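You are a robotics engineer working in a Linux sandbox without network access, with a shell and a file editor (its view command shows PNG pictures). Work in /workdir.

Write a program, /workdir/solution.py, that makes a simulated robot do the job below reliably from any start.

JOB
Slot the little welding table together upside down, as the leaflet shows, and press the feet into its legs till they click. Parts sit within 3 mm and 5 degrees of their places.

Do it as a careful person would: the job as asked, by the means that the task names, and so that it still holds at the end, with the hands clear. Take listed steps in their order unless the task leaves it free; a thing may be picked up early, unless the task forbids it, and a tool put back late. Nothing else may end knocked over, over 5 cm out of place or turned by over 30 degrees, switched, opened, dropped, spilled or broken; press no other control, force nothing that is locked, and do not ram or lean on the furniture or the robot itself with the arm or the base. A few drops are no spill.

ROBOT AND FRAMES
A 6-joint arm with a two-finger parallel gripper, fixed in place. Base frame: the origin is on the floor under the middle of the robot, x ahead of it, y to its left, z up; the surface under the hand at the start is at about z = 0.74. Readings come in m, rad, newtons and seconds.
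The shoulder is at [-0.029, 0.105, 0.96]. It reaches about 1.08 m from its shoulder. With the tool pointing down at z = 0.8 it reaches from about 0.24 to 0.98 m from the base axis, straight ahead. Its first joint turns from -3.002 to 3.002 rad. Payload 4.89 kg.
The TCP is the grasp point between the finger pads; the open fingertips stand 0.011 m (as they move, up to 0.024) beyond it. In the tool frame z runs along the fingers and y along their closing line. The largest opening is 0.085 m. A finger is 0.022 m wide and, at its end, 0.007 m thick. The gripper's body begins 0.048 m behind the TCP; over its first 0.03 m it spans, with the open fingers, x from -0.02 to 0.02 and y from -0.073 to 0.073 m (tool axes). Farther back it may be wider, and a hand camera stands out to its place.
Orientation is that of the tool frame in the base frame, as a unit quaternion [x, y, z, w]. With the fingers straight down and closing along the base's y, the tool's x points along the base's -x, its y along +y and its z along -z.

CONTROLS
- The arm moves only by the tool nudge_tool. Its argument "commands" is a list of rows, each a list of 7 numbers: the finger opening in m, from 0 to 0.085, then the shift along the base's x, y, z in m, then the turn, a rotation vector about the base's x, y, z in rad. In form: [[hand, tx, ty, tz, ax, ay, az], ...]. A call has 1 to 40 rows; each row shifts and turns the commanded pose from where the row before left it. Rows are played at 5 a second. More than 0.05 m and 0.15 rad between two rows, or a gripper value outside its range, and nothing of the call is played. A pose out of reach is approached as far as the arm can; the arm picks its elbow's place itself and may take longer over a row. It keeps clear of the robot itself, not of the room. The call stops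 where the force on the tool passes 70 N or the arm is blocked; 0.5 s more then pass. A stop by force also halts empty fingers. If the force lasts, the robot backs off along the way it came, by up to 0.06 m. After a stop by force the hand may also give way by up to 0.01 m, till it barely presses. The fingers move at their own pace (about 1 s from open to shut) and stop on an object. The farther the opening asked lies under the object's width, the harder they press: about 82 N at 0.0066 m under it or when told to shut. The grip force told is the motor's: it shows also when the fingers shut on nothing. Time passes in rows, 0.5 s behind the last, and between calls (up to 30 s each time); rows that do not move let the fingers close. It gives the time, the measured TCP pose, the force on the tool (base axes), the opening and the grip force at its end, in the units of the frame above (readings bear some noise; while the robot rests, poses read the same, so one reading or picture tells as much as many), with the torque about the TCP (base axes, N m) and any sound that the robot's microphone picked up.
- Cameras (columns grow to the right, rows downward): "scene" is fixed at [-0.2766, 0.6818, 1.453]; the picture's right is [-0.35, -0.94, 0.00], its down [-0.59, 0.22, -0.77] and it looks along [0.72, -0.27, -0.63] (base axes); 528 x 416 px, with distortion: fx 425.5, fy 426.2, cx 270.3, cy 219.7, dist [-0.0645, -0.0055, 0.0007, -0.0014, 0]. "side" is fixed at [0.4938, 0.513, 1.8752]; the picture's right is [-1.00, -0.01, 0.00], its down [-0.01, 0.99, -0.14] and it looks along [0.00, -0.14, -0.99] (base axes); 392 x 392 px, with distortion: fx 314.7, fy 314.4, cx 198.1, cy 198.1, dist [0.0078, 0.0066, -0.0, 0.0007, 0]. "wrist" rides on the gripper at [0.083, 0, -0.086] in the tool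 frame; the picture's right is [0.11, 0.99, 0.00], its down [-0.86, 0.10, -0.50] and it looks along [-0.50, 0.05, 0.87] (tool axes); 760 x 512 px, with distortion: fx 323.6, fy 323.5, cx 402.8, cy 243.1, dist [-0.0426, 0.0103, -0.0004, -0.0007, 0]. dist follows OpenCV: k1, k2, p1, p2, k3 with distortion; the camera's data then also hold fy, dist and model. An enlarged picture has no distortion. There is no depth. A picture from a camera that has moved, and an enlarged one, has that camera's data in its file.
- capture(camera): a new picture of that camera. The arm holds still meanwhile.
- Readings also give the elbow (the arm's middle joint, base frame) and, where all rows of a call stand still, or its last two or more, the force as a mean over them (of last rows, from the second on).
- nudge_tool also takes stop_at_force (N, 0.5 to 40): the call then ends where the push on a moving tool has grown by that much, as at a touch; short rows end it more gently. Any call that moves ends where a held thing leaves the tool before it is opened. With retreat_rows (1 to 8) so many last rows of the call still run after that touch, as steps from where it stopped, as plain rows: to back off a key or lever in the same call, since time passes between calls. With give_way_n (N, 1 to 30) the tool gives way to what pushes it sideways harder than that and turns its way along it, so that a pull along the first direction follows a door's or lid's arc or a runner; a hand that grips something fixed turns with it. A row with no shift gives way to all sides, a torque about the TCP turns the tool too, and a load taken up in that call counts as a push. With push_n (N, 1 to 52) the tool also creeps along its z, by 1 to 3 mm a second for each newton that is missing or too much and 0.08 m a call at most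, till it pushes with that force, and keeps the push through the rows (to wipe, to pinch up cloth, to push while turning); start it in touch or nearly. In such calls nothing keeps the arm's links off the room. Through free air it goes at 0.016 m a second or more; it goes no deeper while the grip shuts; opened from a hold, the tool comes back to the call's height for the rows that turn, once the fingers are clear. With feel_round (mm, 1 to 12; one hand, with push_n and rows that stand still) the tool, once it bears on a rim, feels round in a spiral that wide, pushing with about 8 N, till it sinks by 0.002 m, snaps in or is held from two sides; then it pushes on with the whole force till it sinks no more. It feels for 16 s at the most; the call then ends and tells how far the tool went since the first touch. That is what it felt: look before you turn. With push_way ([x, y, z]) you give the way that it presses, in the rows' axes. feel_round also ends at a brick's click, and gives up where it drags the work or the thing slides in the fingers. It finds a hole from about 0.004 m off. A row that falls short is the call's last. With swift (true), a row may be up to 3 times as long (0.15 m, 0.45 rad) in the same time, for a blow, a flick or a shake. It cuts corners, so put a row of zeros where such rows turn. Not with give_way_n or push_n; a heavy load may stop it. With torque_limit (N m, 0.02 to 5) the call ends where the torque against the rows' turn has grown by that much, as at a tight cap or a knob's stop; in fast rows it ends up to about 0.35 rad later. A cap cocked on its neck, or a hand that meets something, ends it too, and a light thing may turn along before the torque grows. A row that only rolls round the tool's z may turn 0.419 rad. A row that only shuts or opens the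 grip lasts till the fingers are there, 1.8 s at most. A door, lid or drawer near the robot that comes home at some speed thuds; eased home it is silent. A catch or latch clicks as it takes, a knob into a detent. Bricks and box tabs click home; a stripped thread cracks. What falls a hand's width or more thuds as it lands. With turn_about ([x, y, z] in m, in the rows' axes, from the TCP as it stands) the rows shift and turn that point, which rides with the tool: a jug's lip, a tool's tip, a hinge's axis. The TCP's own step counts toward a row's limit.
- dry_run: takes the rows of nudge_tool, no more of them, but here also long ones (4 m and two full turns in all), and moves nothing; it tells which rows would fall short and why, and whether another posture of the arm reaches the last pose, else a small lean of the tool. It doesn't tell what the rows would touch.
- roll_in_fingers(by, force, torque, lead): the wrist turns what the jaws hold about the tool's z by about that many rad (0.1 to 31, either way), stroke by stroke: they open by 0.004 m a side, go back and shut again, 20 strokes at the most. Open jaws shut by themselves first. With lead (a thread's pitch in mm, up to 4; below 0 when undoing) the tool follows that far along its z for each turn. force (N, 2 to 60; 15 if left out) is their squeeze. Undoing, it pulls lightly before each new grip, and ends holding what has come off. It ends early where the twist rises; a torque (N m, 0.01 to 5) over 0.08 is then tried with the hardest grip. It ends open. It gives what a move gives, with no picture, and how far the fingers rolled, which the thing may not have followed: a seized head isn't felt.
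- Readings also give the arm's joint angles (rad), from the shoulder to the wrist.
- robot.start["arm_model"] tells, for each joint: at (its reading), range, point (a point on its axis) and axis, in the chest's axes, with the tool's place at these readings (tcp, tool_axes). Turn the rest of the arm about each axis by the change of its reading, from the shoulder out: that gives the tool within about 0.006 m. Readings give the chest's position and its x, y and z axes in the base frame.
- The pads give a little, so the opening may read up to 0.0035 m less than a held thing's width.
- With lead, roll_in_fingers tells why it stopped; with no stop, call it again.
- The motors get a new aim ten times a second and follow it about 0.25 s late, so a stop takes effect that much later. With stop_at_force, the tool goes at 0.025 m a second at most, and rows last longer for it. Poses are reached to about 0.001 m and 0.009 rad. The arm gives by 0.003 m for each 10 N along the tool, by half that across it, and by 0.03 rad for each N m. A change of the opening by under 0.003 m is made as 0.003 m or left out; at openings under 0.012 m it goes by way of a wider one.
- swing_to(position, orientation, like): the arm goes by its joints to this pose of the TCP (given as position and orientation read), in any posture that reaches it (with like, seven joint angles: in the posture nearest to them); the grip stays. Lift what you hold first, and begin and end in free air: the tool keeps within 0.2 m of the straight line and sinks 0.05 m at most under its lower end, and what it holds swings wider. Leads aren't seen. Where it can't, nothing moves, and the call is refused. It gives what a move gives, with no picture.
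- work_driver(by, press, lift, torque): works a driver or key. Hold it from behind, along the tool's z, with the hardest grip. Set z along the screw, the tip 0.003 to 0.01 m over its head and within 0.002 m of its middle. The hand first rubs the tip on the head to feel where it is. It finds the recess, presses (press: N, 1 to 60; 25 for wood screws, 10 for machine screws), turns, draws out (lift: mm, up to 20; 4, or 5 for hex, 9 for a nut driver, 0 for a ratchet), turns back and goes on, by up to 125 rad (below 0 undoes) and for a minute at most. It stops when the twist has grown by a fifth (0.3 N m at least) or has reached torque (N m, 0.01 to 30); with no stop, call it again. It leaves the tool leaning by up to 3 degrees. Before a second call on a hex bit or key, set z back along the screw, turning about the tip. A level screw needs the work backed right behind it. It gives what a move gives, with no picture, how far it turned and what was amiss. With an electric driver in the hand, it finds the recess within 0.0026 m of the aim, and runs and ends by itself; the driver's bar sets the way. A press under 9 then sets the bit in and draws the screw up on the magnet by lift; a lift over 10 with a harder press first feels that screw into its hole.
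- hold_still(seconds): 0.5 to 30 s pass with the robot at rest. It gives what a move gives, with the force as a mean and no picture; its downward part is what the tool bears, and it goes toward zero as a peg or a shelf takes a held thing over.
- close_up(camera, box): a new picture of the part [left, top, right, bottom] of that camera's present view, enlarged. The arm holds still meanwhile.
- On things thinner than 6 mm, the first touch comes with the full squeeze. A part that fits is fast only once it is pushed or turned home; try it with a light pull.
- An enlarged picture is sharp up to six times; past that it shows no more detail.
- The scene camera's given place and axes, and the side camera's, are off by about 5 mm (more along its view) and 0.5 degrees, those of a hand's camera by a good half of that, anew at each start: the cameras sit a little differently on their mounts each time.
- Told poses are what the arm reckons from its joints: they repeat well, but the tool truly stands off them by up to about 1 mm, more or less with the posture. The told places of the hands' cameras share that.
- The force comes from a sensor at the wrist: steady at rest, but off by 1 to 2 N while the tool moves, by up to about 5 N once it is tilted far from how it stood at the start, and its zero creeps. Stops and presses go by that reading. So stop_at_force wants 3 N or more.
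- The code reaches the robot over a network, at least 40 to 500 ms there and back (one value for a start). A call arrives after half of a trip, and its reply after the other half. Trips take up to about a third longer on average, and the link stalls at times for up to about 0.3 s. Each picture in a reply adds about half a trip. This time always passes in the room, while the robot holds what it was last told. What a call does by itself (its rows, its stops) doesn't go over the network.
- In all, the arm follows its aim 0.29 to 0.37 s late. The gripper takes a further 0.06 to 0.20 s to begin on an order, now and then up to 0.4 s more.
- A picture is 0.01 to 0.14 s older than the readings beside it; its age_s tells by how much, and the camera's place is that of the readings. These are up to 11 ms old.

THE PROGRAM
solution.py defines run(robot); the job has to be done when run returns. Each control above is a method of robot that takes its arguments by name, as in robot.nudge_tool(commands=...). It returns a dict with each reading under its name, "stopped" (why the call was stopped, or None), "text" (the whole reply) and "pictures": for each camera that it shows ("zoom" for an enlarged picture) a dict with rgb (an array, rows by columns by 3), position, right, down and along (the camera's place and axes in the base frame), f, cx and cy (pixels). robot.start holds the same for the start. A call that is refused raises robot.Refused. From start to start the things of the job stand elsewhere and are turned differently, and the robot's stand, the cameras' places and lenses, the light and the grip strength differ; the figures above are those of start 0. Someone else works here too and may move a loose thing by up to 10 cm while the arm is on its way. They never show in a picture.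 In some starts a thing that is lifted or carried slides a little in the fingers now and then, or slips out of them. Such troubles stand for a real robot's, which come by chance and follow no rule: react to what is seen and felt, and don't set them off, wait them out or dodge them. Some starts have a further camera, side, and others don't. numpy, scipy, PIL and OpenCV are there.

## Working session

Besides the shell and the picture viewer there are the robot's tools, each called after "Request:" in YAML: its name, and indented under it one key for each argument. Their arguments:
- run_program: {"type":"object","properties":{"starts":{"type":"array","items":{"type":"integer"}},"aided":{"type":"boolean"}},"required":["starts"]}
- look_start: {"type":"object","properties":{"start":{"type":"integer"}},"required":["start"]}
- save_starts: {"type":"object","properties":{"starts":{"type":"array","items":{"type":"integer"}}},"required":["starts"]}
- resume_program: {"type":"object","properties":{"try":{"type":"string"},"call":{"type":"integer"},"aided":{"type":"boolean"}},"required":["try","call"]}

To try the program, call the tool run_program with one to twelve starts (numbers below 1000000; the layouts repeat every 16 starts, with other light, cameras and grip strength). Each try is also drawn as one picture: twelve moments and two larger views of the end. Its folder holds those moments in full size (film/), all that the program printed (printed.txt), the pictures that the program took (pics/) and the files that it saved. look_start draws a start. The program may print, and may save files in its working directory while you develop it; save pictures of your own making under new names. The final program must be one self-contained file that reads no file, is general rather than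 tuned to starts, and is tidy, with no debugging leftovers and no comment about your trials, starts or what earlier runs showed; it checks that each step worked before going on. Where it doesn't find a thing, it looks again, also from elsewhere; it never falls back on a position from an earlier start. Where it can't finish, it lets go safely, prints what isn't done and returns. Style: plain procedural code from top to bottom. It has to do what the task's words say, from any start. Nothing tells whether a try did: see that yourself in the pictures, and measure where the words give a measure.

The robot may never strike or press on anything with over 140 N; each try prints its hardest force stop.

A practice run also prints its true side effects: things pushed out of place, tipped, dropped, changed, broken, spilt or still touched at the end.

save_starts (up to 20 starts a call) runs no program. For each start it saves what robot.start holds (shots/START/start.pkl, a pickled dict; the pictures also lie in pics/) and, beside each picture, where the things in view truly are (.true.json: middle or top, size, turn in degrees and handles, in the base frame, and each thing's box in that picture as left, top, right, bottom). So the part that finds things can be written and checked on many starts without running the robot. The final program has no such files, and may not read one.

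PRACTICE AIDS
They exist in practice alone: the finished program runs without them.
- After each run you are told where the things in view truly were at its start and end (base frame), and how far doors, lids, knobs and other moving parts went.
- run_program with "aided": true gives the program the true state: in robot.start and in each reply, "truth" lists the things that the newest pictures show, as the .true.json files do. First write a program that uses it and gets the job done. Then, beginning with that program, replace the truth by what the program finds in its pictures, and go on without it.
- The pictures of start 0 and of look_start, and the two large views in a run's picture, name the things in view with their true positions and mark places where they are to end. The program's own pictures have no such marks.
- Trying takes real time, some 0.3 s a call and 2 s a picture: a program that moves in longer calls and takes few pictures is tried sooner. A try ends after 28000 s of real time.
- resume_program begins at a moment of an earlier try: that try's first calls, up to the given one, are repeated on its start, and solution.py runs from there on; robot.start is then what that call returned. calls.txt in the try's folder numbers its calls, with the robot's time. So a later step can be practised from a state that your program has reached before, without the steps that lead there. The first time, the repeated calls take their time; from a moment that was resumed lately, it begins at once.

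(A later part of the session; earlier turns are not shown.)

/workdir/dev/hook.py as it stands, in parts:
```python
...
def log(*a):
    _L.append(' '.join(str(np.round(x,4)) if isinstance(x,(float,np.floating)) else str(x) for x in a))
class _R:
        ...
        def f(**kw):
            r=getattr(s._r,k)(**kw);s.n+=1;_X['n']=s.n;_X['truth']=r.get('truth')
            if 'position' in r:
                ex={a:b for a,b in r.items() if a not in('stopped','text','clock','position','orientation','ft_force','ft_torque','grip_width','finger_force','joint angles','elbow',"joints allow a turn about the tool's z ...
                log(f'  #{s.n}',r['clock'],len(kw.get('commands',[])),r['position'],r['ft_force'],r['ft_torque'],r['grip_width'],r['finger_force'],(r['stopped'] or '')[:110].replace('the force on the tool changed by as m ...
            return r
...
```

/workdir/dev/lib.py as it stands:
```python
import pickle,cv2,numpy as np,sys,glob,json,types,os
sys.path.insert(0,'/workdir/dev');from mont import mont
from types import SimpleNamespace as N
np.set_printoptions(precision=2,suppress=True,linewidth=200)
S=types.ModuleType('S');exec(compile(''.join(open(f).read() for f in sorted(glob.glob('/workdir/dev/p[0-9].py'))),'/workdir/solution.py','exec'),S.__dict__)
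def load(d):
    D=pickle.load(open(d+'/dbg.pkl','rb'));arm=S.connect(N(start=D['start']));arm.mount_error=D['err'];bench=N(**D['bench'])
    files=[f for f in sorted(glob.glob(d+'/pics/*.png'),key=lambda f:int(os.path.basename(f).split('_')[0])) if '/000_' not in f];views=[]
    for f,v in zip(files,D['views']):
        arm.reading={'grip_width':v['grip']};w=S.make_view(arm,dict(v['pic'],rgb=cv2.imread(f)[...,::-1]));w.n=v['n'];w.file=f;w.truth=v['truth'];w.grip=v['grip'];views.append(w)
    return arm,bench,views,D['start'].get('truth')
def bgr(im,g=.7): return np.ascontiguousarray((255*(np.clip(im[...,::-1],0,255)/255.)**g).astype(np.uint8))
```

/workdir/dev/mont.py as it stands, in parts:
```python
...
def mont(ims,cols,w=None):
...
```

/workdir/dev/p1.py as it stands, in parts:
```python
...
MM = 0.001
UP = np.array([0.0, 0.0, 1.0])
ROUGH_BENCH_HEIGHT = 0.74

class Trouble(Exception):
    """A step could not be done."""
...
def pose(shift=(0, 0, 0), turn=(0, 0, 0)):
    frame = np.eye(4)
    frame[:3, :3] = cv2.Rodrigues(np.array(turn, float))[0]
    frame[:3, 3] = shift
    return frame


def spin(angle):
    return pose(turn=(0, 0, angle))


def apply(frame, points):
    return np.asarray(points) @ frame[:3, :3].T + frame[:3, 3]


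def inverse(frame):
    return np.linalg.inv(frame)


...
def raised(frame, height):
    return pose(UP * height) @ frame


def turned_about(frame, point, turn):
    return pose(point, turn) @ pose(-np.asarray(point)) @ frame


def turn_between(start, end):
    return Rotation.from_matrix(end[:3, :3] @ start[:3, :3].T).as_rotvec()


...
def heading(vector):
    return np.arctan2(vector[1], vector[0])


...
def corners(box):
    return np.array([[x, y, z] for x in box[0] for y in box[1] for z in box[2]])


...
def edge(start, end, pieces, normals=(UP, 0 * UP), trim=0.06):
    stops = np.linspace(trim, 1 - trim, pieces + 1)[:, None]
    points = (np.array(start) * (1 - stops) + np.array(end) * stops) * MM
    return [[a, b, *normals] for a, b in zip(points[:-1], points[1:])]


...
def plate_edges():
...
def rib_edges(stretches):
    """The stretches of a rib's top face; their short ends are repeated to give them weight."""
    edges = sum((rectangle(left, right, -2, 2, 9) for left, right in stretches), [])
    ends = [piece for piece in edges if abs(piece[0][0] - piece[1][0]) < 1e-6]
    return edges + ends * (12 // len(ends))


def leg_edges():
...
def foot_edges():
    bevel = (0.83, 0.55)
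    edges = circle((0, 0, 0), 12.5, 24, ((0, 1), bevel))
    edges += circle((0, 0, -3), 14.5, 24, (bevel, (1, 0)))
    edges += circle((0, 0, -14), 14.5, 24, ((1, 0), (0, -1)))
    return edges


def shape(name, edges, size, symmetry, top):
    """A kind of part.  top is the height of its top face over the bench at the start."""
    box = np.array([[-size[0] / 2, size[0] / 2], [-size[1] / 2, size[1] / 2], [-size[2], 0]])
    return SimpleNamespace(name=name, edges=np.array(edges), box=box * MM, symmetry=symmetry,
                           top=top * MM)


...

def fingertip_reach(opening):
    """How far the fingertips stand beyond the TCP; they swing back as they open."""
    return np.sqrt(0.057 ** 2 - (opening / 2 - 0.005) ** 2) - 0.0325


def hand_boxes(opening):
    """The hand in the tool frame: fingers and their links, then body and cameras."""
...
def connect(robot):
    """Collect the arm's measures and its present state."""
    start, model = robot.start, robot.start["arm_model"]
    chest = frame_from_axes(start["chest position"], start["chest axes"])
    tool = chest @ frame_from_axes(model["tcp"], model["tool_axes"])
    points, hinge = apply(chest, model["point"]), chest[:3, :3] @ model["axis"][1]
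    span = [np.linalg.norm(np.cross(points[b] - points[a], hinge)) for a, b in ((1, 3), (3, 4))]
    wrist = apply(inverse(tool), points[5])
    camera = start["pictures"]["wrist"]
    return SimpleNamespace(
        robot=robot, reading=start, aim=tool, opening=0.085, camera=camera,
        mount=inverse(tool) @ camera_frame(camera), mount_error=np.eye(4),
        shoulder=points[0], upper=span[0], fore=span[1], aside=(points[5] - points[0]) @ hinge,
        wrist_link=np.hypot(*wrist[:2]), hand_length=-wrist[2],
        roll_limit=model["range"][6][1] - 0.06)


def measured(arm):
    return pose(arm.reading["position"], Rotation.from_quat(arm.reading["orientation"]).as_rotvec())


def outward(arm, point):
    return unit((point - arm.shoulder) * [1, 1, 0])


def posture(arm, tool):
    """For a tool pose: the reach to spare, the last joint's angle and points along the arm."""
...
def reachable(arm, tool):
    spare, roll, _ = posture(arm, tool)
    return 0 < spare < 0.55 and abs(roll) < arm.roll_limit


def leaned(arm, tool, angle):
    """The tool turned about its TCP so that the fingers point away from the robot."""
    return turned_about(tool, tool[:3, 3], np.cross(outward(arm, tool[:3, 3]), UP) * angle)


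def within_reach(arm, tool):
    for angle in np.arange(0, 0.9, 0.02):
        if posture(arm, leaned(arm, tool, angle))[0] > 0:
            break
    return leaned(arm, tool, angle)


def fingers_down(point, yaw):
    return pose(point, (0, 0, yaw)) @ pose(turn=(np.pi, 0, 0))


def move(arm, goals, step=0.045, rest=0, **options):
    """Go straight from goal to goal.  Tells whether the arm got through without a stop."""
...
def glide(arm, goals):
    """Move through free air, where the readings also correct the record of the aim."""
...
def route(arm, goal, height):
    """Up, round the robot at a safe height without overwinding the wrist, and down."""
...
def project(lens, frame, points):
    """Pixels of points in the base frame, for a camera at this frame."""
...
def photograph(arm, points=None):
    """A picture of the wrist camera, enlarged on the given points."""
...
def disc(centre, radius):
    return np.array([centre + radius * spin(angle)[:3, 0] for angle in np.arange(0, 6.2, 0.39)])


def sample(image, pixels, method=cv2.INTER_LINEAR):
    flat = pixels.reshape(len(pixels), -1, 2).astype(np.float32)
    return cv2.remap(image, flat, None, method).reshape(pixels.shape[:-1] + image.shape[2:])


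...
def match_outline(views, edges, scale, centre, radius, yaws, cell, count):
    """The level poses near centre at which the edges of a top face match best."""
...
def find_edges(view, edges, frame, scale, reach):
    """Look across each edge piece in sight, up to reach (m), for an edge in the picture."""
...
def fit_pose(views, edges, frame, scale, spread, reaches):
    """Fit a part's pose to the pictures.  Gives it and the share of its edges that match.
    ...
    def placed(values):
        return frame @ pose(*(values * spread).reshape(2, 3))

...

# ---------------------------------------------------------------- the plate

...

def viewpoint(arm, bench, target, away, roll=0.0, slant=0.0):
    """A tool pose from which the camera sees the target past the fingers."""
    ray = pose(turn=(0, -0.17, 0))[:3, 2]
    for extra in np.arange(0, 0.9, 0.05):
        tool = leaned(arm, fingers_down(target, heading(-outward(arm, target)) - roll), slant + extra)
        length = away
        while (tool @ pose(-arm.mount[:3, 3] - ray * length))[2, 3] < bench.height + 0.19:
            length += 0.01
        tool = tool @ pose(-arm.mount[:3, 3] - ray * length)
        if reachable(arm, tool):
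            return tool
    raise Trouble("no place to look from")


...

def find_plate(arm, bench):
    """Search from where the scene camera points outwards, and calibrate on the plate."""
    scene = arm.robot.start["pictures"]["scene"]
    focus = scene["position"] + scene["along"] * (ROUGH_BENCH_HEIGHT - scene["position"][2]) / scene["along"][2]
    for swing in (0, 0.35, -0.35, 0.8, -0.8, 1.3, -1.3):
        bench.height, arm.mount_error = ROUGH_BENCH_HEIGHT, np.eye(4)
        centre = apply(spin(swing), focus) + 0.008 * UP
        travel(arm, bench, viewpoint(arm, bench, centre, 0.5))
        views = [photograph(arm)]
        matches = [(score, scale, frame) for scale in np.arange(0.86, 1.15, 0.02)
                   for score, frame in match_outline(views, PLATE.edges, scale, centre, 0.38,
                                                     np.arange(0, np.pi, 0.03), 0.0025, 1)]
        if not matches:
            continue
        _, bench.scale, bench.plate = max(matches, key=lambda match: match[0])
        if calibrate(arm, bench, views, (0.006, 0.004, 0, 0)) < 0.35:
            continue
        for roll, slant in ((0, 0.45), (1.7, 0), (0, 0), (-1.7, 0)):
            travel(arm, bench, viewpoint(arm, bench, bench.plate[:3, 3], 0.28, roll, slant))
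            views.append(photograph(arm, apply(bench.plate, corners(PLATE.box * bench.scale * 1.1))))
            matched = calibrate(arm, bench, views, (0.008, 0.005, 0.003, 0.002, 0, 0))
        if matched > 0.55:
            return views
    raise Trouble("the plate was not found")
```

View /tmp/a.png

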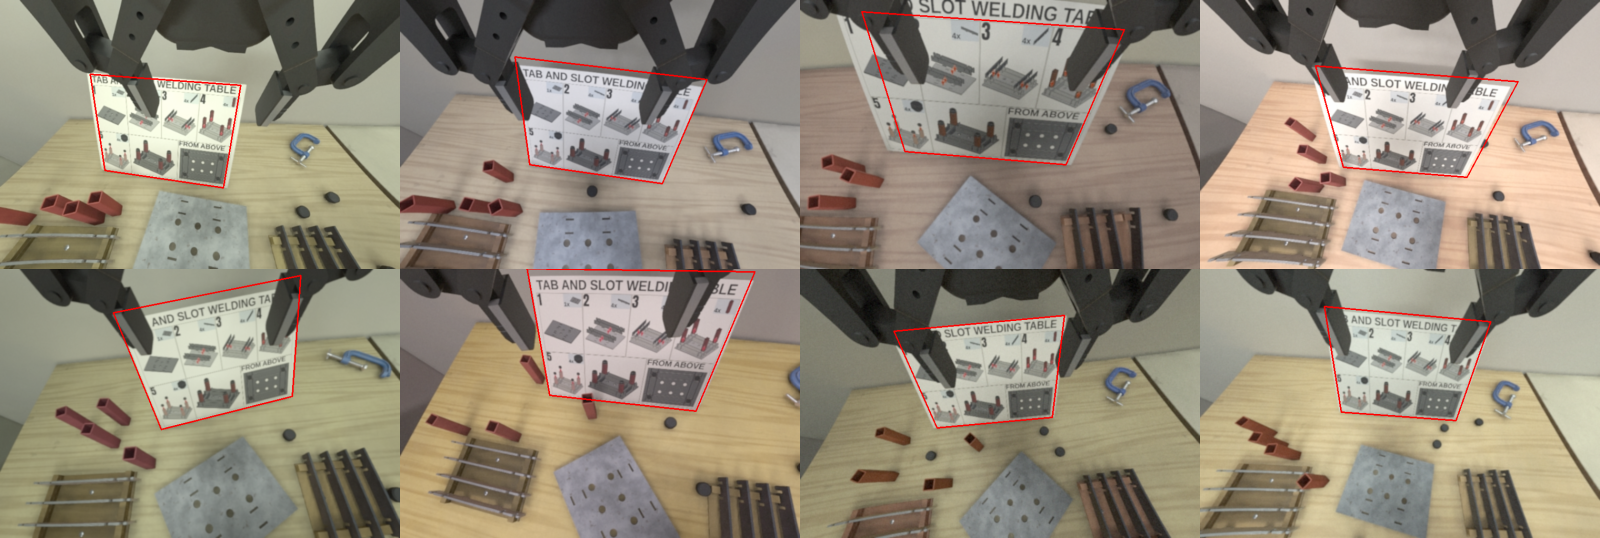

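```bash
cd /workdir && python3 - <<'E'
s=open('dev/p1.py').read()
a=s.index('def shape(');b=s.index('def fingertip_reach')
s=s[:a]+'''def shape(name, edges, size, symmetry, top, grip=(0, 0), depth=0, tilt=0.0, sweep=0.0):
    """A kind of part.

    top: height of its top face over the bench while it is loose.
    grip: depth of the gripped spot under its top, and of the fingertips beyond that spot.
    depth: how far it goes into its seat.
    tilt, sweep: how it is tipped and slid to find a seat that has no lead-in.
    """
    box = np.array([[-size[0] / 2, size[0] / 2], [-size[1] / 2, size[1] / 2], [-size[2], 0]])
    return SimpleNamespace(name=name, edges=np.array(edges), box=box * MM, width=size[1] * MM,
                           symmetry=symmetry, top=top * MM, grip=np.array(grip) * MM,
                           depth=depth * MM, tilt=tilt, sweep=sweep * MM)


LONG_RIB_TOP = [(-116, -110.3), (-101.7, -80.3), (-71.7, 71.7), (80.3, 101.7), (110.3, 116)]
PLATE = shape("plate", plate_edges(), (244, 184, 8), 2, 8)
LONG_RIB = shape("long rib", rib_edges(LONG_RIB_TOP), (236, 4, 39.5), 2, 45, (11, 11), 7.5, 0.2, 1.8)
CROSS_RIB = shape("cross rib", rib_edges([(-88, 88)]), (176, 4, 32), 2, 45, (11, 11), 32)
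LEG = shape("leg", leg_edges(), (25, 25, 110), 4, 110, (18, 14), 32, 0.09, 3.5)
FOOT = shape("foot", foot_edges(), (29, 29, 23), 24, 23, (8.5, 5.5), 9)
KINDS = (LONG_RIB, CROSS_RIB, LEG, FOOT)


'''+s[b:]
a=s.index('def viewpoint(');b=s.index('def find_plate')
s=s[:a]+s[b:]
a=s.index('# ---------------------------------------------------------------- the plate')
s=s[:a]+'''# ---------------------------------------------------------------- keeping clear

def lattice(box, spacing):
    axes = [np.linspace(low, high, int((high - low) / spacing) + 2) for low, high in box]
    points = corners(axes)
    return points[np.isclose(points[:, :, None], box).any((1, 2))]


def hand_balls(opening):
    """Balls (x, y, z, radius) that cover the hand, with a margin round all but the fingers."""
    balls = []
    for box in hand_boxes(opening):
        spacing, radius = (0.006, 0) if box[2, 1] > 0 else (0.015, 0.005)
        balls.append(np.insert(lattice(box, spacing), 3, radius, axis=1))
    return np.vstack(balls)


def obstacles(bench, without=None):
    parts = [part for part in bench.loose + bench.placed if part is not without]
    return [(part.frame, part.kind.box * bench.scale) for part in parts] + bench.fixtures


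def gaps(points, boxes):
    """How far each point lies from the nearest of the boxes."""
    nearest = np.ones(len(points))
    for frame, box in boxes:
        local = apply(inverse(frame), points)
        outside = np.maximum(np.maximum(box[:, 0] - local, local - box[:, 1]), 0)
        nearest = np.minimum(nearest, np.linalg.norm(outside, axis=1))
    return nearest


def clearance(arm, bench, tool, balls, boxes):
    """The room left round the hand and the arm at a tool pose."""
    links = posture(arm, tool)[2]
    points = np.vstack([apply(tool, balls[:, :3]), links])
    radii = np.r_[balls[:, 3], np.full(len(links), 0.07)]
    return (np.minimum(gaps(points, boxes), points[:, 2] - bench.height) - radii).min()


def travel(arm, bench, goal, held=None):
    """Go to a pose, high enough to pass over everything on the bench."""
    balls, boxes = hand_balls(arm.opening), obstacles(bench)
    if held:
        load = apply(held.frame, lattice(held.kind.box * bench.scale, 0.015))
        balls = np.vstack([balls, np.insert(load, 3, 0, axis=1)])
    lowest = bench.height + 0.145 + balls[:, 2].max()
    for height in lowest + np.arange(0, 0.25, 0.03):
        way = route(arm, goal, height)
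        if all(clearance(arm, bench, tool, balls, boxes) > 0.02
               for tool in way if tool[2, 3] > height - MM):
            break
    return glide(arm, way)


def viewpoint(arm, bench, target, away, roll=0.0, slant=0.0):
    """A tool pose from which the camera sees the target past the fingers."""
    ray, balls = pose(turn=(0, -0.17, 0))[:3, 2], hand_balls(arm.opening)
    upright = fingers_down(target, heading(-outward(arm, target)) - roll)
    for lean in np.arange(slant, 1.2, 0.05):
        for length in np.arange(away, 0.8, 0.02):
            tool = leaned(arm, upright, lean) @ pose(-arm.mount[:3, 3] - ray * length)
            if (tool[2, 3] > bench.height + 0.19
                    and clearance(arm, bench, tool, balls, obstacles(bench)) > 0.03):
                break
        if reachable(arm, tool):
            return tool
    return arm.aim


'''+s[a:]
open('dev/p1.py','w').write(s)
E
cat > dev/p2.py <<'E'


# ---------------------------------------------------------------- finding the parts

def find_leaflet(arm, bench, views):
    """The box that the leaflet fills, found by its lower edge behind the plate."""
    ahead = outward(arm, bench.plate[:3, 3])
    centre = np.r_[bench.plate[:2, 3], bench.height] + 0.19 * ahead
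    line = np.array(edge((0, -200, 0), (0, 200, 0), 80, trim=0))
    yaws = heading(ahead) + np.arange(-0.6, 0.6, 0.01)
    for _, frame in match_outline(views, line, 1, centre, 0.42, yaws, 0.002, 100):
        if np.linalg.norm(frame[:3, 3] - centre) < 0.22:
            sheet = np.array([[-0.005, 0.02], [-0.225, 0.225], [0, 0.34]])
            return [(frame @ pose(turn=(0, 0.52, 0)), sheet)]
    return []


def colour_at(views, points):
    pixels = [project(view.lens, view.frame, points) for view in views]
    colours = np.vstack([sample(view.image, at)[sample(view.free, at) > 0.99]
                         for view, at in zip(views, pixels)])
    return np.median(colours, axis=0) + 1 if len(colours) else np.ones(3)


def right_colour(bench, views, kind, frame):
    """Legs are redder than the plate, feet darker; ribs are bare metal."""
    rim = apply(frame, disc(0 * UP, 0.0115 * bench.scale)[:16:4])
    colour = colour_at(views, rim) / bench.steel
    if kind is LEG:
        return colour[0] > 1.35 * colour[1]
    return kind is not FOOT or colour.max() < 0.75


def refine(bench, views, kind, frame):
    spread = np.array([0.003, 0.003, 0.001, 0, 0, 0.1])
    return fit_pose(views, kind.edges, frame, bench.scale, spread, (0.003, 0.0015, 0))


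def overlaps(bench, part, others):
    spine = apply(part.frame, np.outer(np.linspace(*part.kind.box[0], 9), (0.8, 0, 0)))
    return gaps(spine, [(other.frame, other.kind.box * bench.scale) for other in others]).min() < 0.005


def find_parts(bench, views, kind, centre, radius, least):
    """Loose parts of a kind that stand near centre and match at least so well, the best first."""
    centre = np.r_[centre[:2], bench.height + kind.top * bench.scale]
    outline = kind.edges[(kind.edges[:, :2, 2] > -0.004).all(1)]
    yaws = np.arange(0, 2 * np.pi / kind.symmetry, 0.0018 / kind.box[0, 1])
    candidates, parts = [], []
    for score, frame in match_outline(views, outline, bench.scale, centre, radius, yaws, 0.0012, 24):
        if score > least - 0.2 and right_colour(bench, views, kind, frame):
            frame, matched = refine(bench, views, kind, frame)
            candidates.append(SimpleNamespace(kind=kind, frame=frame, merit=(score + matched) / 2))
    others = bench.placed + [part for part in bench.loose if part.kind is not kind]
    for part in sorted(candidates, key=lambda part: -part.merit):
        if part.merit > least and not overlaps(bench, part, parts + others):
            parts.append(part)
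    return parts


def remember(bench, parts):
    bench.loose = [part for part in bench.loose if not overlaps(bench, part, parts)] + parts


def missing(bench, kind):
    return 4 - sum(part.kind is kind for part in bench.loose + bench.placed)


def look_around(arm, bench, turn):
    """Wide pictures of the bench on both sides of the plate, from other places at each turn."""
    ahead = outward(arm, bench.plate[:3, 3])
    aside, beyond = ((0.3, 0.03), (0.42, 0.18), (0.25, -0.12))[turn % 3]
    views = []
    for side in (-1, 0, 1):
        target = bench.plate[:3, 3] + side * aside * np.cross(UP, ahead) + beyond * ahead
        travel(arm, bench, viewpoint(arm, bench, target, 0.5 if side else 0.42))
        views.append(photograph(arm))
    return views


def look_closely(arm, bench, target):
    """Two enlarged pictures of a place, from different sides."""
    views = []
    for roll, slant in ((-0.5, 0.25), (0.5, 0)):
        travel(arm, bench, viewpoint(arm, bench, target, 0.32, roll, slant))
        views.append(photograph(arm, disc(target, 0.17)))
    return views


def survey(arm, bench, kinds):
    """Find all loose parts of these kinds afresh."""
    arm.opening = WIDE_OPEN
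    bench.loose = [part for part in bench.loose if not any(part.kind is kind for kind in kinds)]
    for turn in range(3):
        wide = look_around(arm, bench, turn)
        if not bench.fixtures:
            bench.fixtures = [(bench.plate, PLATE.box * bench.scale)] + find_leaflet(arm, bench, wide)
        for kind in kinds:
            for guess in find_parts(bench, wide, kind, bench.plate[:3, 3], 0.7, 0.45)[:8]:
                if missing(bench, kind) > 0 and not overlaps(bench, guess, bench.loose):
                    views = look_closely(arm, bench, guess.frame[:3, 3])
                    remember(bench, find_parts(bench, views, kind, guess.frame[:3, 3], 0.2, 0.7))
        if all(missing(bench, kind) <= 0 for kind in kinds):
            break
E
cat > dev/p3.py <<'E'


# ---------------------------------------------------------------- picking

def grip_pose(bench, kind, lean):
    """The tool in a part's frame, leaning about the fingers' closing line."""
    spot, beyond = kind.grip * bench.scale
    return (fingers_down(-spot * UP, 0) @ pose(turn=(0, lean, 0))
            @ pose(UP * (beyond - fingertip_reach(kind.width * bench.scale))))


def alike(frame, symmetry):
    return [frame @ spin(2 * np.pi * k / symmetry) for k in range(symmetry)]


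def ease(arm, bench, tool, balls, boxes):
    """How good a tool pose is to work at; below 0 it will not do."""
    if not (reachable(arm, tool) and reachable(arm, raised(tool, 0.045))):
        return -1
    room = clearance(arm, bench, tool, balls, boxes)
    return min(room / 0.006, 1) - 0.1 - 0.03 * abs(posture(arm, tool)[1])


def plan_pick(arm, bench, seat):
    """Choose the part, the grip and the way round that leave the most room at both ends."""
    kind, plans = seat.kind, []
    balls = hand_balls(kind.width * bench.scale + FINGER_PLAY)
    for lean in sorted(np.arange(-9, 10) * 0.1, key=abs):
        if plans and max(plan.merit for plan in plans) > 1.8 - abs(lean):
            break
        grip = grip_pose(bench, kind, lean)
        boxes = obstacles(bench, seat.base)
        at_seat, target = max(((ease(arm, bench, frame @ grip, balls, boxes), frame)
                               for frame in alike(seat.frame, min(kind.symmetry, 4))),
                              key=lambda choice: choice[0])
        for part in bench.loose:
            for frame in alike(part.frame, kind.symmetry) if part.kind is kind and at_seat > 0 else []:
                at_part = ease(arm, bench, frame @ grip, balls, obstacles(bench, part))
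                if at_part > 0:
                    plans.append(SimpleNamespace(part=part, frame=frame, grip=grip, target=target,
                                                 merit=at_part + at_seat - abs(lean)))
    return max(plans, key=lambda plan: plan.merit, default=None)


def set_fingers(arm, opening):
    arm.opening = opening
    move(arm, [], rest=4)


def holds(arm, bench, kind):
    return abs(arm.reading["grip_width"] + 0.0007 - kind.width * bench.scale) < 0.0028


def still_there(arm, bench, plan):
    """Look at the chosen part again and bring its pose up to date."""
    kind = plan.part.kind
    view = photograph(arm, disc(plan.frame[:3, 3], kind.box[0, 1] + 0.03))
    frame, matched = refine(bench, [view], kind, plan.frame)
    log('still',kind.name,matched,(inverse(plan.frame)@frame)[:3,3]*1000)
    if matched > 0.45:
        plan.frame = frame
    return matched > 0.45


def pick(arm, bench, plan):
    """Take the planned part.  Gives it with its frame in the tool's, or None."""
    kind, width = plan.part.kind, plan.part.kind.width * bench.scale
    arm.opening = WIDE_OPEN
    grasp = plan.frame @ plan.grip
    travel(arm, bench, within_reach(arm, raised(grasp, bench.height + 0.165 - grasp[2, 3])))
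    if not still_there(arm, bench, plan):
        return None
    arm.opening = width + FINGER_PLAY
    grasp = plan.frame @ plan.grip
    above = raised(grasp, kind.grip.sum() + 0.015)
    glide(arm, [above])
    if not move(arm, [grasp], step=0.004, rest=2, stop_at_force=6):
        move(arm, [above])
        return None
    set_fingers(arm, max(0, width - 0.009))
    if not holds(arm, bench, kind):
        set_fingers(arm, width + FINGER_PLAY)
        move(arm, [above])
        return None
    held = SimpleNamespace(kind=kind, frame=inverse(plan.grip))
    held.frame[[0, 2], 3] = (inverse(measured(arm)) @ plan.frame)[[0, 2], 3]
    bench.loose = [part for part in bench.loose if part is not plan.part]
    move(arm, [raised(grasp, 0.045)], step=0.01)
    return held


# ---------------------------------------------------------------- fitting

def seats(bench, kind):
    """Where the parts of a kind belong, in the order in which they are put in."""
    if kind is FOOT:
        return [SimpleNamespace(kind=kind, base=leg, side=0 * UP, frame=raised(leg.frame, 0.014 * bench.scale))
                for leg in bench.placed if leg.kind is LEG]
    if kind is LONG_RIB:
        places = [((0, y, 32), 0, (0, np.sign(y), 0)) for y in (46, 76, -46, -76)]
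    elif kind is CROSS_RIB:
        places = [((x, 0, 32), np.pi / 2, (0, 0, 0)) for x in (76, 106, -76, -106)]
    else:
        places = [((91 * x, 61 * y, 110), 0, (-x, -y, 0)) for x in (1, -1) for y in (1, -1)]
    return [SimpleNamespace(kind=kind, base=None, side=bench.plate[:3, :3] @ side,
                            frame=bench.plate @ pose(np.array(top) * MM * bench.scale, UP * yaw))
            for top, yaw, side in places]


def offering(bench, held, target, shift, tilt=(0, 0, 0)):
    """The tool pose that holds the part so far from its seat, tipped about its underside."""
    underside = apply(target, UP * held.kind.box[2, 0] * bench.scale)
    return pose(shift) @ turned_about(target, underside, tilt) @ inverse(held.frame)


def offset_from_seat(arm, bench, held, target):
    underside = UP * held.kind.box[2, 0] * bench.scale
    return apply(measured(arm) @ held.frame, underside) - apply(target, underside)


def look_in_hand(arm, bench, held):
    """Measure how the part sits between the fingers."""
    kind, frame = held.kind, measured(arm) @ held.frame
    view = photograph(arm, apply(frame, corners(kind.box * bench.scale + [-0.012, 0.012])))
    spread = np.array([0.004, 0.0005, 0.002, 0.004, 0.02, 0.004])
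    frame, matched = fit_pose([view], kind.edges, view.tool @ held.frame, bench.scale, spread,
                              (0.004, 0.002, 0.001, 0.0005, 0))
    d=inverse(view.tool@held.frame)@frame;log('inhand',matched,d[:3,3]*1000,turn_between(np.eye(4),d)*1000)
    held.frame = inverse(view.tool) @ frame
    return matched


def insert(arm, bench, held, target, side):
    """Lower the part into its seat.  Without a lead-in it goes in tipped, low edge first."""
    kind, rim = held.kind, held.kind.depth * bench.scale
    tilt = np.cross(UP, side) * kind.tilt

    def at(across, height, tipped=1.0):
        return offering(bench, held, target, side * across + UP * height, tilt * tipped)

    glide(arm, [at(-0.002, rim + 0.007)])
    log('over',offset_from_seat(arm, bench, held, target)*1000)
    if kind.tilt:
        move(arm, [at(-0.002, rim - 0.004)], step=0.001, stop_at_force=4)
        touch = offset_from_seat(arm, bench, held, target)[2]
        log('touch',offset_from_seat(arm, bench, held, target)*1000,rim)
        low = max(touch - 0.003, rim - 0.005)
        move(arm, [at(-0.002, low + 0.001), at(kind.sweep, low), at(kind.sweep / 2, low - 0.002)], step=0.001)
        log('swept',offset_from_seat(arm, bench, held, target)*1000)
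        move(arm, [at(0, low - 0.003, tipped) for tipped in (0.8, 0.6, 0.4, 0.2, 0)])
        log('upright',offset_from_seat(arm, bench, held, target)*1000)
    force = 40 if kind is FOOT else 20
    move(arm, [at(0, -0.004 - force * 0.0003, 0)], step=0.002, stop_at_force=force)
    log('pushed',offset_from_seat(arm, bench, held, target)*1000)
    if kind is FOOT:
        move(arm, [at(0, -0.018, 0)], step=0.002)
        log('pressed',offset_from_seat(arm, bench, held, target)*1000)
    return offset_from_seat(arm, bench, held, target)[2] < 0.002


def fit_part(arm, bench, seat):
    kind = seat.kind
    for attempt in range(3):
        plan = plan_pick(arm, bench, seat)
        log('PLAN',kind.name,plan and (round(plan.merit,2),plan.frame[:3,3]*1000,round(plan.grip[0,2],2)))
        held = plan and pick(arm, bench, plan)
        if not held:
            survey(arm, bench, [kind])
            continue
        hover = UP * (kind.depth * bench.scale + 0.02)
        travel(arm, bench, offering(bench, held, plan.target, hover), held)
        for _ in range(3):
            if not holds(arm, bench, kind):
                raise Trouble("dropped")
            look_in_hand(arm, bench, held)
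            if insert(arm, bench, held, plan.target, seat.side):
                break
            move(arm, [offering(bench, held, plan.target, hover)], step=0.01)
        else:
            raise Trouble("no fit")
        move(arm, [raised(arm.aim, measured(arm)[2, 3] - arm.aim[2, 3] - 0.001)])
        set_fingers(arm, kind.width * bench.scale + FINGER_PLAY)
        move(arm, [raised(arm.aim, 0.05)], step=0.015)
        bench.placed.append(SimpleNamespace(kind=kind, frame=seat.frame))
        return
    raise Trouble("no part")


def run(robot):
    arm = connect(robot)
    bench = SimpleNamespace(loose=[], placed=[], fixtures=[])
    views = find_plate(arm, bench)
    bench.steel = colour_at(views, apply(bench.plate, disc(0 * UP, 0.07)))
    survey(arm, bench, KINDS)
    for part in bench.loose:
        log(part.kind.name,part.frame[:3,3]*1000,np.degrees(heading(part.frame[:3,0])),part.merit)
        if part.kind.symmetry == 2:
            rack = [part.kind.box[0] * 0.9, (-0.03, 0.03), (-0.045, -0.03)]
            bench.fixtures.append((part.frame, np.array(rack) * bench.scale))
    for kind in KINDS:
        for seat in seats(bench, kind):
            fit_part(arm, bench, seat)
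    travel(arm, bench, viewpoint(arm, bench, bench.plate[:3, 3], 0.4))
E
sed -i 's/^ROUGH_BENCH_HEIGHT = 0.74/ROUGH_BENCH_HEIGHT = 0.74\nWIDE_OPEN = 0.085\nFINGER_PLAY = 0.011/; s/opening=0.085/opening=WIDE_OPEN/' dev/p1.py
cat > dev/mk.sh <<'E'
cd /workdir && cat dev/p[0-9].py dev/hook.py > solution.py && python3 -m py_compile solution.py
E
sh dev/mk.sh
```

```text
(no output)
```

Request:
run_program:
  starts: [1]
  aided: true

```text
start 1: the program ran to its end; ended at 778 s after 293 calls; force stops 0; side effects: none; picture: runs/008_start1/film.png
truly, at the start (base frame, m): long rib middle [0.27, 0.598, 0.76], turned -55.0 degrees; cross rib middle [0.616, 0.21, 0.764], turned -55.0 degrees; table leg middle [0.438, 0.809, 0.792], turned -50.0 degrees; long rib middle [0.305, 0.623, 0.76], turned -55.0 degrees; cross rib middle [0.64, 0.175, 0.764], turned -55.0 degrees; table leg middle [0.555, 0.648, 0.792], turned -36.0 degrees; long rib middle [0.34, 0.647, 0.76], turned -55.0 degrees; cross rib middle [0.664, 0.14, 0.764], turned -55.0 degrees; table leg middle [0.455, 0.711, 0.792], turned -61.0 degrees; long rib middle [0.375, 0.671, 0.76], turned -55.0 degrees; cross rib middle [0.688, 0.105, 0.764], turned -55.0 degrees; table leg middle [0.487, 0.602, 0.792], turned -25.0 degrees; rubber foot middle [0.831, 0.131, 0.745], turned 149.0 degrees; rubber foot middle [0.82, 0.035, 0.745], turned 169.0 degrees; rubber foot middle [0.482, 0.121, 0.745], turned -173.0 degrees; rubber foot middle [0.714, 0.312, 0.745], turned 83.0 degrees
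truly, at the end (base frame, m): long rib middle [0.547, 0.385, 0.755], turned 142.0 degrees; cross rib middle [0.514, 0.473, 0.759], turned -38.0 degrees; table leg middle [0.542, 0.534, 0.8], turned -38.0 degrees; long rib middle [0.527, 0.36, 0.755], turned 142.0 degrees; cross rib middle [0.489, 0.493, 0.759], turned -38.0 degrees; table leg middle [0.461, 0.432, 0.8], turned -38.0 degrees; long rib middle [0.608, 0.462, 0.755], turned 142.0 degrees; cross rib middle [0.641, 0.373, 0.759], turned -38.0 degrees; table leg middle [0.694, 0.414, 0.8], turned -38.0 degrees; long rib middle [0.628, 0.487, 0.755], turned 142.0 degrees; cross rib middle [0.666, 0.353, 0.759], turned -38.0 degrees; table leg middle [0.613, 0.311, 0.8], turned -38.0 degrees; rubber foot middle [0.461, 0.432, 0.863], turned -161.0 degrees; rubber foot middle [0.613, 0.311, 0.862], turned -142.0 degrees; rubber foot middle [0.542, 0.534, 0.863], turned -127.0 degrees; rubber foot middle [0.694, 0.414, 0.863], turned 87.0 degrees
```

View /workdir/runs/008_start1/film.png

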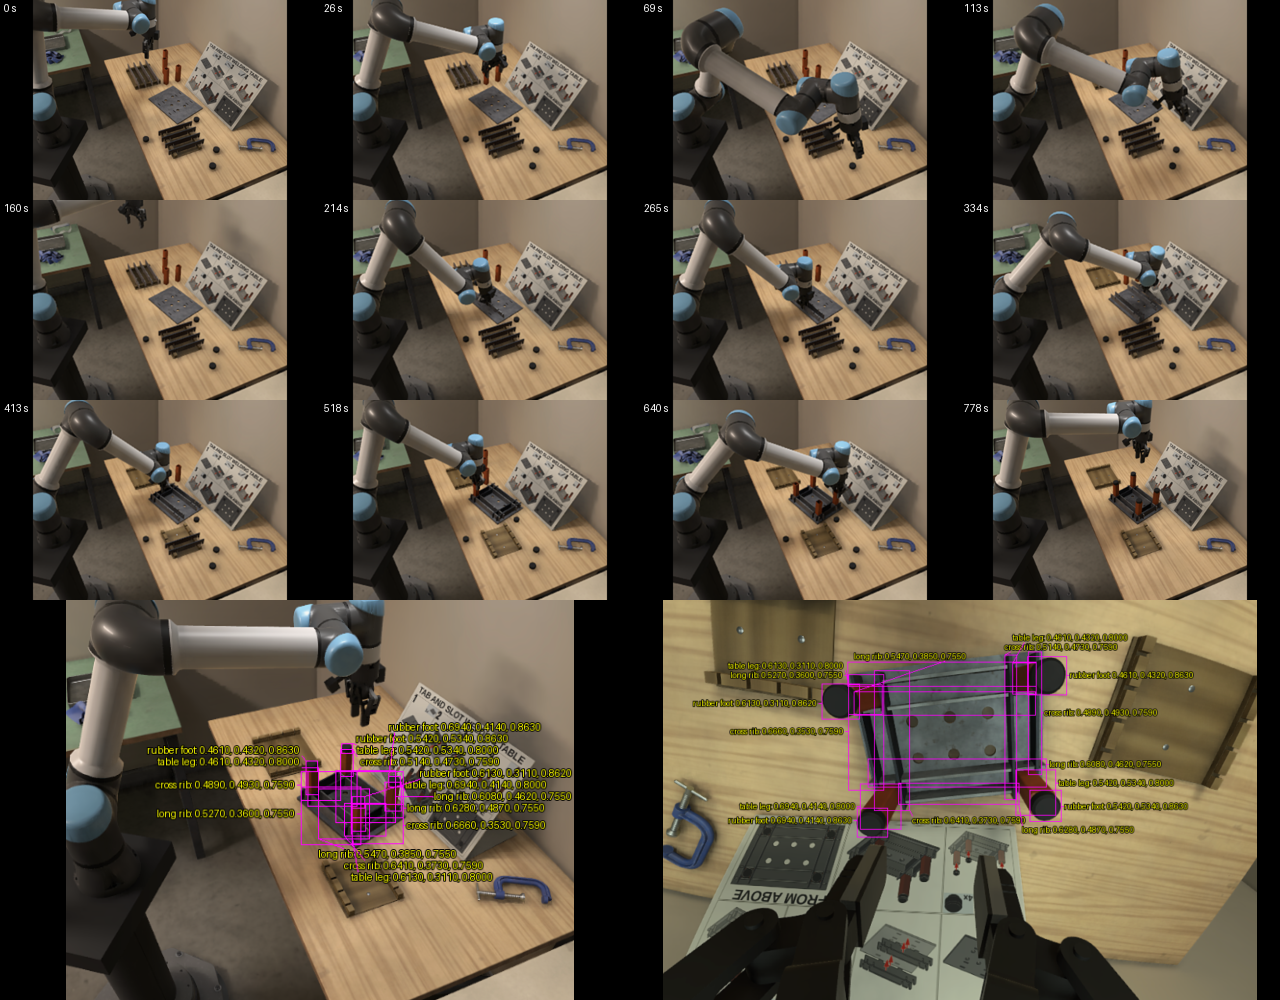

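```bash
cd /workdir; grep -v '^  #' runs/008_start1/log.txt | tail -n +6 | tr -s ' ' | awk '/^PLAN/{printf "\n"} {printf "%s | ",$0}' | cut -c1-900; echo; tail -22 runs/008_start1/log.txt | cut -c1-220
```

```text
long rib [306.51 622.29 781.76] 124.7403 0.9053 | long rib [341.55 646.62 781.71] 124.7868 0.8826 | long rib [376.5 670.9 781.85] 124.7963 0.8429 | long rib [271.39 597.94 781.96] 124.7497 0.8364 | cross rib [688.87 103.7 781.47] 34.7415 0.929 | cross rib [615.63 208.4 782.62] 34.706 0.9284 | cross rib [640.08 173.87 781.55] 34.6898 0.9158 | cross rib [664.42 138.81 781.58] 34.6335 0.914 | leg [557.03 647.2 849.66] 54.6591 0.9692 | leg [456.11 710.99 849.78] 29.6427 0.9687 | leg [489.28 601.08 849.55] 64.8844 0.9582 | leg [439.24 809.38 849.38] 40.5439 0.9545 | foot [831.64 129.59 758.79] 13.5604 0.8531 | foot [714.29 310.43 757.85] 1.8691 0.8137 | foot [820.31 33.69 758.8 ] -1.2397 0.7726 | foot [481.88 120.19 758.86] -0.7572 0.8112 | 
PLAN long rib (np.float64(1.73), array([271.39, 597.94, 781.96]), np.float64(0.0)) | still long rib 0.9773 [-0.31 -0.31 -0.36] | inhand 0.8 [-0.31 0.6 0.16] [-0. 1.84 -2.29] | over [ 0.9 0.74 13.96] | touch [1.27 1.42 7.77] 0.008 | swept [-0.36 0.07 3.1 ] | upright [-0.61 -0.8 1.88] | pushed [-0.22 -0.87 -0.32] | 
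PLAN long rib (np.float64(1.73), array([306.51, 622.29, 781.76]), np.float64(0.0)) | still long rib 0.9773 [-0.35 -0.38 -0.11] | inhand 0.9091 [-0.12 0.64 0.1 ] [-0. 4.4 -2.48] | over [ 1.27 1.47 14.55] | touch [1.37 1.86 8.03] 0.008 | swept [-0.42 -0.19 3.47] | upright [-0.57 -0.62 2.35] | pushed [-0.56 -0.97 -0.05] | 
PLAN long rib (np.float64(1.73), array([341.55, 646.62, 781.71]), np.float64(0.0)) | still long rib 1.0 [ 0.01 -0.03 -0.18] | inhand 0.9167 [-0.46 0.4 -0.44] [-0.03 -1.51 5.08] | over [-2.04 -2.03 14.23] | touch [-1.43 -1.59 7.24] 0.008 | swept [-0.72 -1.28 2.71] | upright [-0.33 -0.11 0.81] | pushed [-0.23 -0.11 -0.89] | 
PLAN long rib (np.float64(1.46), array([376.5 , 670.9 , 781.85]), np.float64(0.2)) | still long rib 0.9773 [ 0.24 -0.15 -0.17] | inhand 1.0 [-0.27 0.63 -0.69] [-0.01 3.19 2.44] | over [-1.59 -1.67 15.15] | touch [-1.48 -1.32 7.12] 0.008 | swept [-0.61 -1.34 2.69] | upright [-0.21 -0.21 0.81] | pushed [-0.06 -0.22 -0.69] | 
PLAN cross rib (np.float64(1.78), array([615.63, 208.4 , 782.62]), np.float64(0.0)) | still cross rib 1.0 [-1.18 -0.41 -0.96] | inhand 1.0 [-0.31 0.43 0.88] [ 0. -7.65 2.05] | over [-0.23 -0.32 40.84] | pushed [0.24 0.34 0.64] | 
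PLAN cross rib (np.float64(1.78), array([640.08, 173.87, 781.55]), np.float64(0.0)) | still cross rib 1.0 [-0.52 -0.05 0.09] | inhand 1.0 [-0.35 0.45 1.03] [ 0. -7.45 1.9 ] | over [-1.14 -0.29 40.6 ] | pushed [0.09 0.5 0.7 ] | 
PLAN cross rib (np.float64(1.77), array([664.42, 138.81, 781.58]), np.float64(0.0)) | still cross rib 0.975 [-0.53 0.13 0.01] | inhand 1.0 [ 0.35 0.43 -0.88] [-0.01 1.4 3.93] | over [-0.23 0.62 41.04] | pushed [ 0.51 0.22 -1.17] | 
PLAN cross rib (np.float64(1.76), array([688.87, 103.7 , 781.47]), np.float64(0.0)) | still cross rib 1.0 [-0.11 -0.18 0.28] | inhand 1.0 [ 0.11 0.38 -0.9 ] [-0.01 2.39 4.27] | over [-0.09 0.46 40.84] | pushed [ 0.48 0.4 -1.16] | 
PLAN leg (np.float64(1.78), array([557.03, 647.2 , 849.66]), np.float64(0.0)) | still leg 1.0 [ 0.42 -0.76 1.33] | inhand 0.9167 [-0.17 0.39 0.15] [-2.1 4.7 0.3] | over [-3.19 -0.54 41.39] | touch [-3.19 -0.34 33.99] 0.0341 | swept [ 1.74 1.44 29.64] | upright [ 0.39 -0.19 28.2 ] | pushed [ 1. 0.01 -0. ] | 
PLAN leg (np.float64(1.78), array([439.24, 809.38, 849.38]), np.float64(0.0)) | still leg 0.8125 [-0.25 0.57 1.47] | inhand 1.0 [0.11 0.43 0.34] [-2.44 1.78 0.67] | over [ 0.49 2.71 40.73] | touch [-0.04 2.14 29.89] 0.0341 | swept [ 0.03 -0.96 28.02] | upright [ 0.11 -0.59 25.56] | pushed [ 0.82 -0. 0.06] | 
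PLAN leg (np.float64(1.77), array([489.28, 601.08, 849.55]), np.float64(0.0)) | still leg 1.0 [-0.4 -1.23 1.19] | inhand 1.0 [0.06 0.42 0.43] [-2.45 -0.96 -0.18] | over [ 1.07 -2.89 41.24] | touch [ 0.17 -3.29 33.84] 0.0341 | swept [ 0.68 1.92 29.71] | upright [ 0.17 -0.2 28.03] | pushed [ 0.26 -0.09 -0.07] | 
PLAN leg (np.float64(1.77), array([456.11, 710.99, 849.78]), np.float64(0.0)) | still leg 1.0 [-0.14 0. 1.18] | inhand 1.0 [0.12 0.44 0.15] [-3.44 1.16 -0.97] | over [ 3.48 0.46 40.95] | touch [ 2.51 0.77 29.99] 0.0341 | swept [-0.67 -0.81 28.15] | upright [-0.4 0.73 26.38] | pushed [-0. 0.94 -0.12] | 
PLAN foot (np.float64(1.79), array([831.64, 129.59, 758.79]), np.float64(0.0)) | still foot 0.5 [-0.51 -0.15 -0.68] | inhand 0.4444 [-0.96 0.2 -1.53] [ 1.04 -5.77 0.01] | over [-0.4 0.58 16.52] | pushed [ 1.59 1.27 -0.88] | pressed [ 1.59 1.12 -0.97] | 
PLAN foot (np.float64(1.79), array([481.88, 120.19, 758.86]), np.float64(0.0)) | still foot 0.4667 [-0.33 -0.28 -0.63] | inhand 0.4545 [-1.34 0.2 -1.71] [ 0.24 -35.52 0.01] | over [ 0.39 0.62 16.42] | pushed [ 0.88 1.07 -0.46] | pressed [ 1.18 1.47 -0.56] | 
PLAN foot (np.float64(1.78), array([820.31, 33.69, 758.8 ]), np.float64(0.0)) | still foot 0.4667 [ 0.23 -0.35 -0.55] | inhand 0.4 [-1.2 0.21 -1.7 ] [ 0.44 -2.64 0. ] | over [ 0.36 -0.15 16.67] | pushed [ 1.16 0.95 -2.13] | pressed [ 1.16 1.05 -2.13] | 
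PLAN foot (np.float64(1.77), array([714.29, 310.43, 757.85]), np.float64(0.0)) | still foot 0.5161 [-1.25 0.21 -0.15] | inhand 0.4762 [-1.28 0.4 -0.9 ] [ -1.47 -35.36 -0.02] | over [ 0.07 -0.3 17.49] | pushed [ 1.25 0.76 -0.89] | pressed [ 1.38 0.96 -0.99] | cpu 51.8935 | 

PLAN foot (np.float64(1.77), array([714.29, 310.43, 757.85]), np.float64(0.0))
  #279 749.5 7 [0.7142, 0.311, 0.8994] [-1.1, -0.2, 0.7] [0.04, -0.15, -0.02] 0.0848 0.1  
  #280 picture
still foot 0.5161 [-1.25  0.21 -0.15]
  #281 751.9 5 [0.7148, 0.3111, 0.7957] [-0.9, 0.4, 1.3] [-0.03, -0.12, 0.0] 0.0428 0.2  
  #282 754.9 10 [0.7154, 0.3112, 0.7669] [-0.6, 0.2, 1.0] [0.0, -0.08, 0.01] 0.0424 0.0  
  #283 757.4 4 [0.7155, 0.3112, 0.7672] [-0.6, 0.4, 1.5] [-0.02, -0.08, 0.01] 0.0288 71.3  
  #284 759.3 5 [0.7154, 0.3114, 0.8121] [-0.7, 0.6, 0.1] [-0.07, -0.11, -0.02] 0.0288 72.4  
  #285 762.5 11 [0.695, 0.4135, 0.9148] [-0.6, 0.0, 0.8] [0.01, -0.09, 0.0] 0.0288 71.7  
  #286 picture
inhand 0.4762 [-1.28  0.4  -0.9 ] [ -1.47 -35.36  -0.02]
  #287 764.5 3 [0.6935, 0.4119, 0.9026] [-0.1, 0.1, 0.9] [0.0, -0.01, 0.0] 0.0304 77.2  
over [ 0.07 -0.3  17.49]
  #288 768.9 17 [0.6944, 0.4129, 0.8842] [-2.7, -1.1, 27.5] [-0.09, 0.12, -0.01] 0.0304 77.7  
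pushed [ 1.25  0.76 -0.89]
  #289 770.2 2 [0.6945, 0.413, 0.8841] [-3.5, -1.7, 31.2] [-0.05, 0.11, -0.01] 0.0304 77.7  
pressed [ 1.38  0.96 -0.99]
  #290 771.4 1 [0.6936, 0.4123, 0.8851] [-0.2, 0.0, 3.5] [0.01, -0.04, -0.02] 0.0304 77.4  
  #291 773.3 4 [0.6937, 0.4121, 0.884] [-0.5, 0.1, 1.0] [-0.02, -0.05, -0.02] 0.042 0.1  
  #292 775.1 4 [0.6934, 0.412, 0.9339] [-1.2, 0.2, 0.0] [-0.01, -0.15, -0.03] 0.042 0.1  
  #293 777.8 9 [0.5883, 0.4259, 1.0577] [-0.5, 0.4, 0.3] [-0.03, -0.05, -0.02] 0.042 0.0  
cpu 51.8935
```

```bash
cd /workdir && grep -n "{" runs/008_start1/log.txt | cut -c1-260 | head; grep -ci click runs/008_start1/*.txt; sed -n 286,291p runs/008_start1/calls.txt | cut -c1-200; grep -B3 '^pressed' runs/008_start1/log.txt | grep '#' | cut -c1-200;  grep -B1 '^pushed' runs/008_start1/log.txt | grep '#' | cut -c1-160 | head -12
```

```text
395:  #274 740.1 17 [0.6143, 0.3112, 0.8836] [-4.8, -0.6, 29.8] [-0.08, 0.24, -0.01] 0.0304 77.4  {'heard': 'snap'}
runs/008_start1/calls.txt:0
runs/008_start1/log.txt:0
runs/008_start1/printed.txt:0
286 762.8 s close_up
287 764.5 s nudge_tool
288 768.9 s nudge_tool
289 770.2 s nudge_tool
290 771.4 s nudge_tool
291 773.3 s nudge_tool
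  #246 671.8 17 [0.4626, 0.4321, 0.8838] [-3.8, -2.6, 34.6] [-0.22, 0.11, 0.0] 0.0304 77.9  
  #247 673.1 2 [0.4626, 0.4318, 0.8837] [-3.5, -1.4, 38.9] [-0.12, 0.07, 0.0] 0.0304 77.4  
  #260 705.6 17 [0.5422, 0.5331, 0.8842] [-2.0, -0.3, 30.4] [-0.08, 0.15, 0.01] 0.0309 77.7  
  #261 707.0 2 [0.5425, 0.5335, 0.8841] [-2.7, -2.2, 34.5] [-0.14, 0.15, 0.01] 0.0309 77.5  
  #274 740.1 17 [0.6143, 0.3112, 0.8836] [-4.8, -0.6, 29.8] [-0.08, 0.24, -0.01] 0.0304 77.4  {'heard': 'snap'}
  #275 741.5 2 [0.6143, 0.3113, 0.8836] [-4.5, -0.5, 33.3] [-0.18, 0.3, -0.01] 0.0304 77.3  
  #288 768.9 17 [0.6944, 0.4129, 0.8842] [-2.7, -1.1, 27.5] [-0.09, 0.12, -0.01] 0.0304 77.7  
  #289 770.2 2 [0.6945, 0.413, 0.8841] [-3.5, -1.7, 31.2] [-0.05, 0.11, -0.01] 0.0304 77.7  
  #69 221.4 6 [0.5478, 0.3837, 0.7761] [-1.0, 0.5, 1.6] [-0.22, -0.13, -0.16] 0.0044 74.5 stopped in row 6: F ro 
  #85 261.6 7 [0.5277, 0.3583, 0.7763] [-1.4, -0.6, 1.8] [-0.11, -0.05, -0.25] 0.0044 74.9 stopped in row 7: F ro 
  #101 302.7 6 [0.6085, 0.4611, 0.7764] [-0.2, -0.2, 0.9] [-0.05, -0.03, 0.0] 0.0044 74.4 stopped in row 6: F ro 
  #117 346.4 6 [0.6305, 0.4849, 0.7773] [-0.5, 0.4, 0.9] [-0.13, -0.14, -0.04] 0.0044 74.4 stopped in row 6: F ro 
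  #130 380.3 26 [0.5144, 0.4728, 0.7772] [-1.9, 0.2, 5.5] [-0.44, 0.16, -0.02] 0.0044 74.9 stopped in row 26: F r 
  #143 413.4 26 [0.4889, 0.4925, 0.777] [-0.3, 0.4, 1.2] [0.14, -0.2, 0.0] 0.0044 74.3 stopped in row 26: F r 
  #156 446.7 26 [0.6425, 0.3728, 0.7774] [-0.4, 0.1, 0.8] [0.06, -0.12, 0.0] 0.0044 74.9 stopped in row 26: F r 
  #169 479.1 26 [0.6673, 0.3529, 0.7771] [-1.2, 0.0, 1.4] [0.13, -0.25, 0.02] 0.0044 74.5 stopped in row 26: F r 
  #185 517.9 19 [0.4629, 0.4323, 0.8495] [-1.1, 0.2, 2.2] [-0.04, -0.06, 0.01] 0.0269 64.2 stopped in row 19: F r 
  #201 557.4 19 [0.5436, 0.5342, 0.8488] [-0.9, 0.3, 1.4] [0.06, -0.14, -0.02] 0.0269 66.3 stopped in row 19: F r 
  #217 597.2 19 [0.6141, 0.3115, 0.8488] [-0.6, 0.6, 1.3] [-0.04, -0.11, 0.0] 0.0269 77.0 stopped in row 19: F r 
  #233 639.3 19 [0.695, 0.4142, 0.8495] [-0.5, 0.1, 0.7] [-0.04, -0.1, -0.01] 0.0269 76.7 stopped in row 19: F r 
```

```bash
cd /workdir && cat >> dev/lib.py <<'E'
def draw(v,K,f,s,im=None,g=.5,c=(0,255,0)):
    im=bgr(v.lens['rgb'],g) if im is None else im
    h=S.find_edges(v,K.edges,f,s,0)
    if h:
        for e,m in zip(K.edges[h.shown],h.matched):
            p=(S.project(v.lens,v.frame,S.apply(f,e[:2]*s))*16).astype(int);cv2.line(im,tuple(p[0].tolist()),tuple(p[1].tolist()),c if m else (0,0,255),1,cv2.LINE_AA,4)
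    return im
def crop(im,v,p,r):
    c=S.project(v.lens,v.frame,p).astype(int);r=int(r*v.lens['f']/np.linalg.norm(p-v.frame[:3,3]))
    return cv2.getRectSubPix(im,(2*r,2*r),(float(c[0]),float(c[1])))
E
python3 - <<'E'
import sys;sys.path.insert(0,'dev');from lib import *
arm,b,V,T=load('runs/008_start1');D={v.n:v for v in V}
v=D[280];f,m=S.refine(b,[v],S.FOOT,S.pose([.71429,.31043,.7587]));print(m,v.lens['f'])
ims=[crop(bgr(v.lens['rgb'],.5),v,f[:3,3]-.008*S.UP,.03),crop(draw(v,S.FOOT,f,b.scale),v,f[:3,3]-.008*S.UP,.03)]
v=D[286];f=v.tool@S.inverse(S.grip_pose(b,S.FOOT,0));f,m=S.fit_pose([v],S.FOOT.edges,f,b.scale,np.array([0.004, 0.0005, 0.002, 0.004, 0.002, 0.004]),(.004,.002,.001,0));print(m,v.lens['f'])
ims+=[crop(bgr(v.lens['rgb'],.5),v,f[:3,3]-.008*S.UP,.03),crop(draw(v,S.FOOT,f,b.scale),v,f[:3,3]-.008*S.UP,.03)]
cv2.imwrite('/tmp/a.png',mont(ims,4,420))
E
```

```text
0.5483870967741935 1428.8
0.2727272727272727 789.7
```

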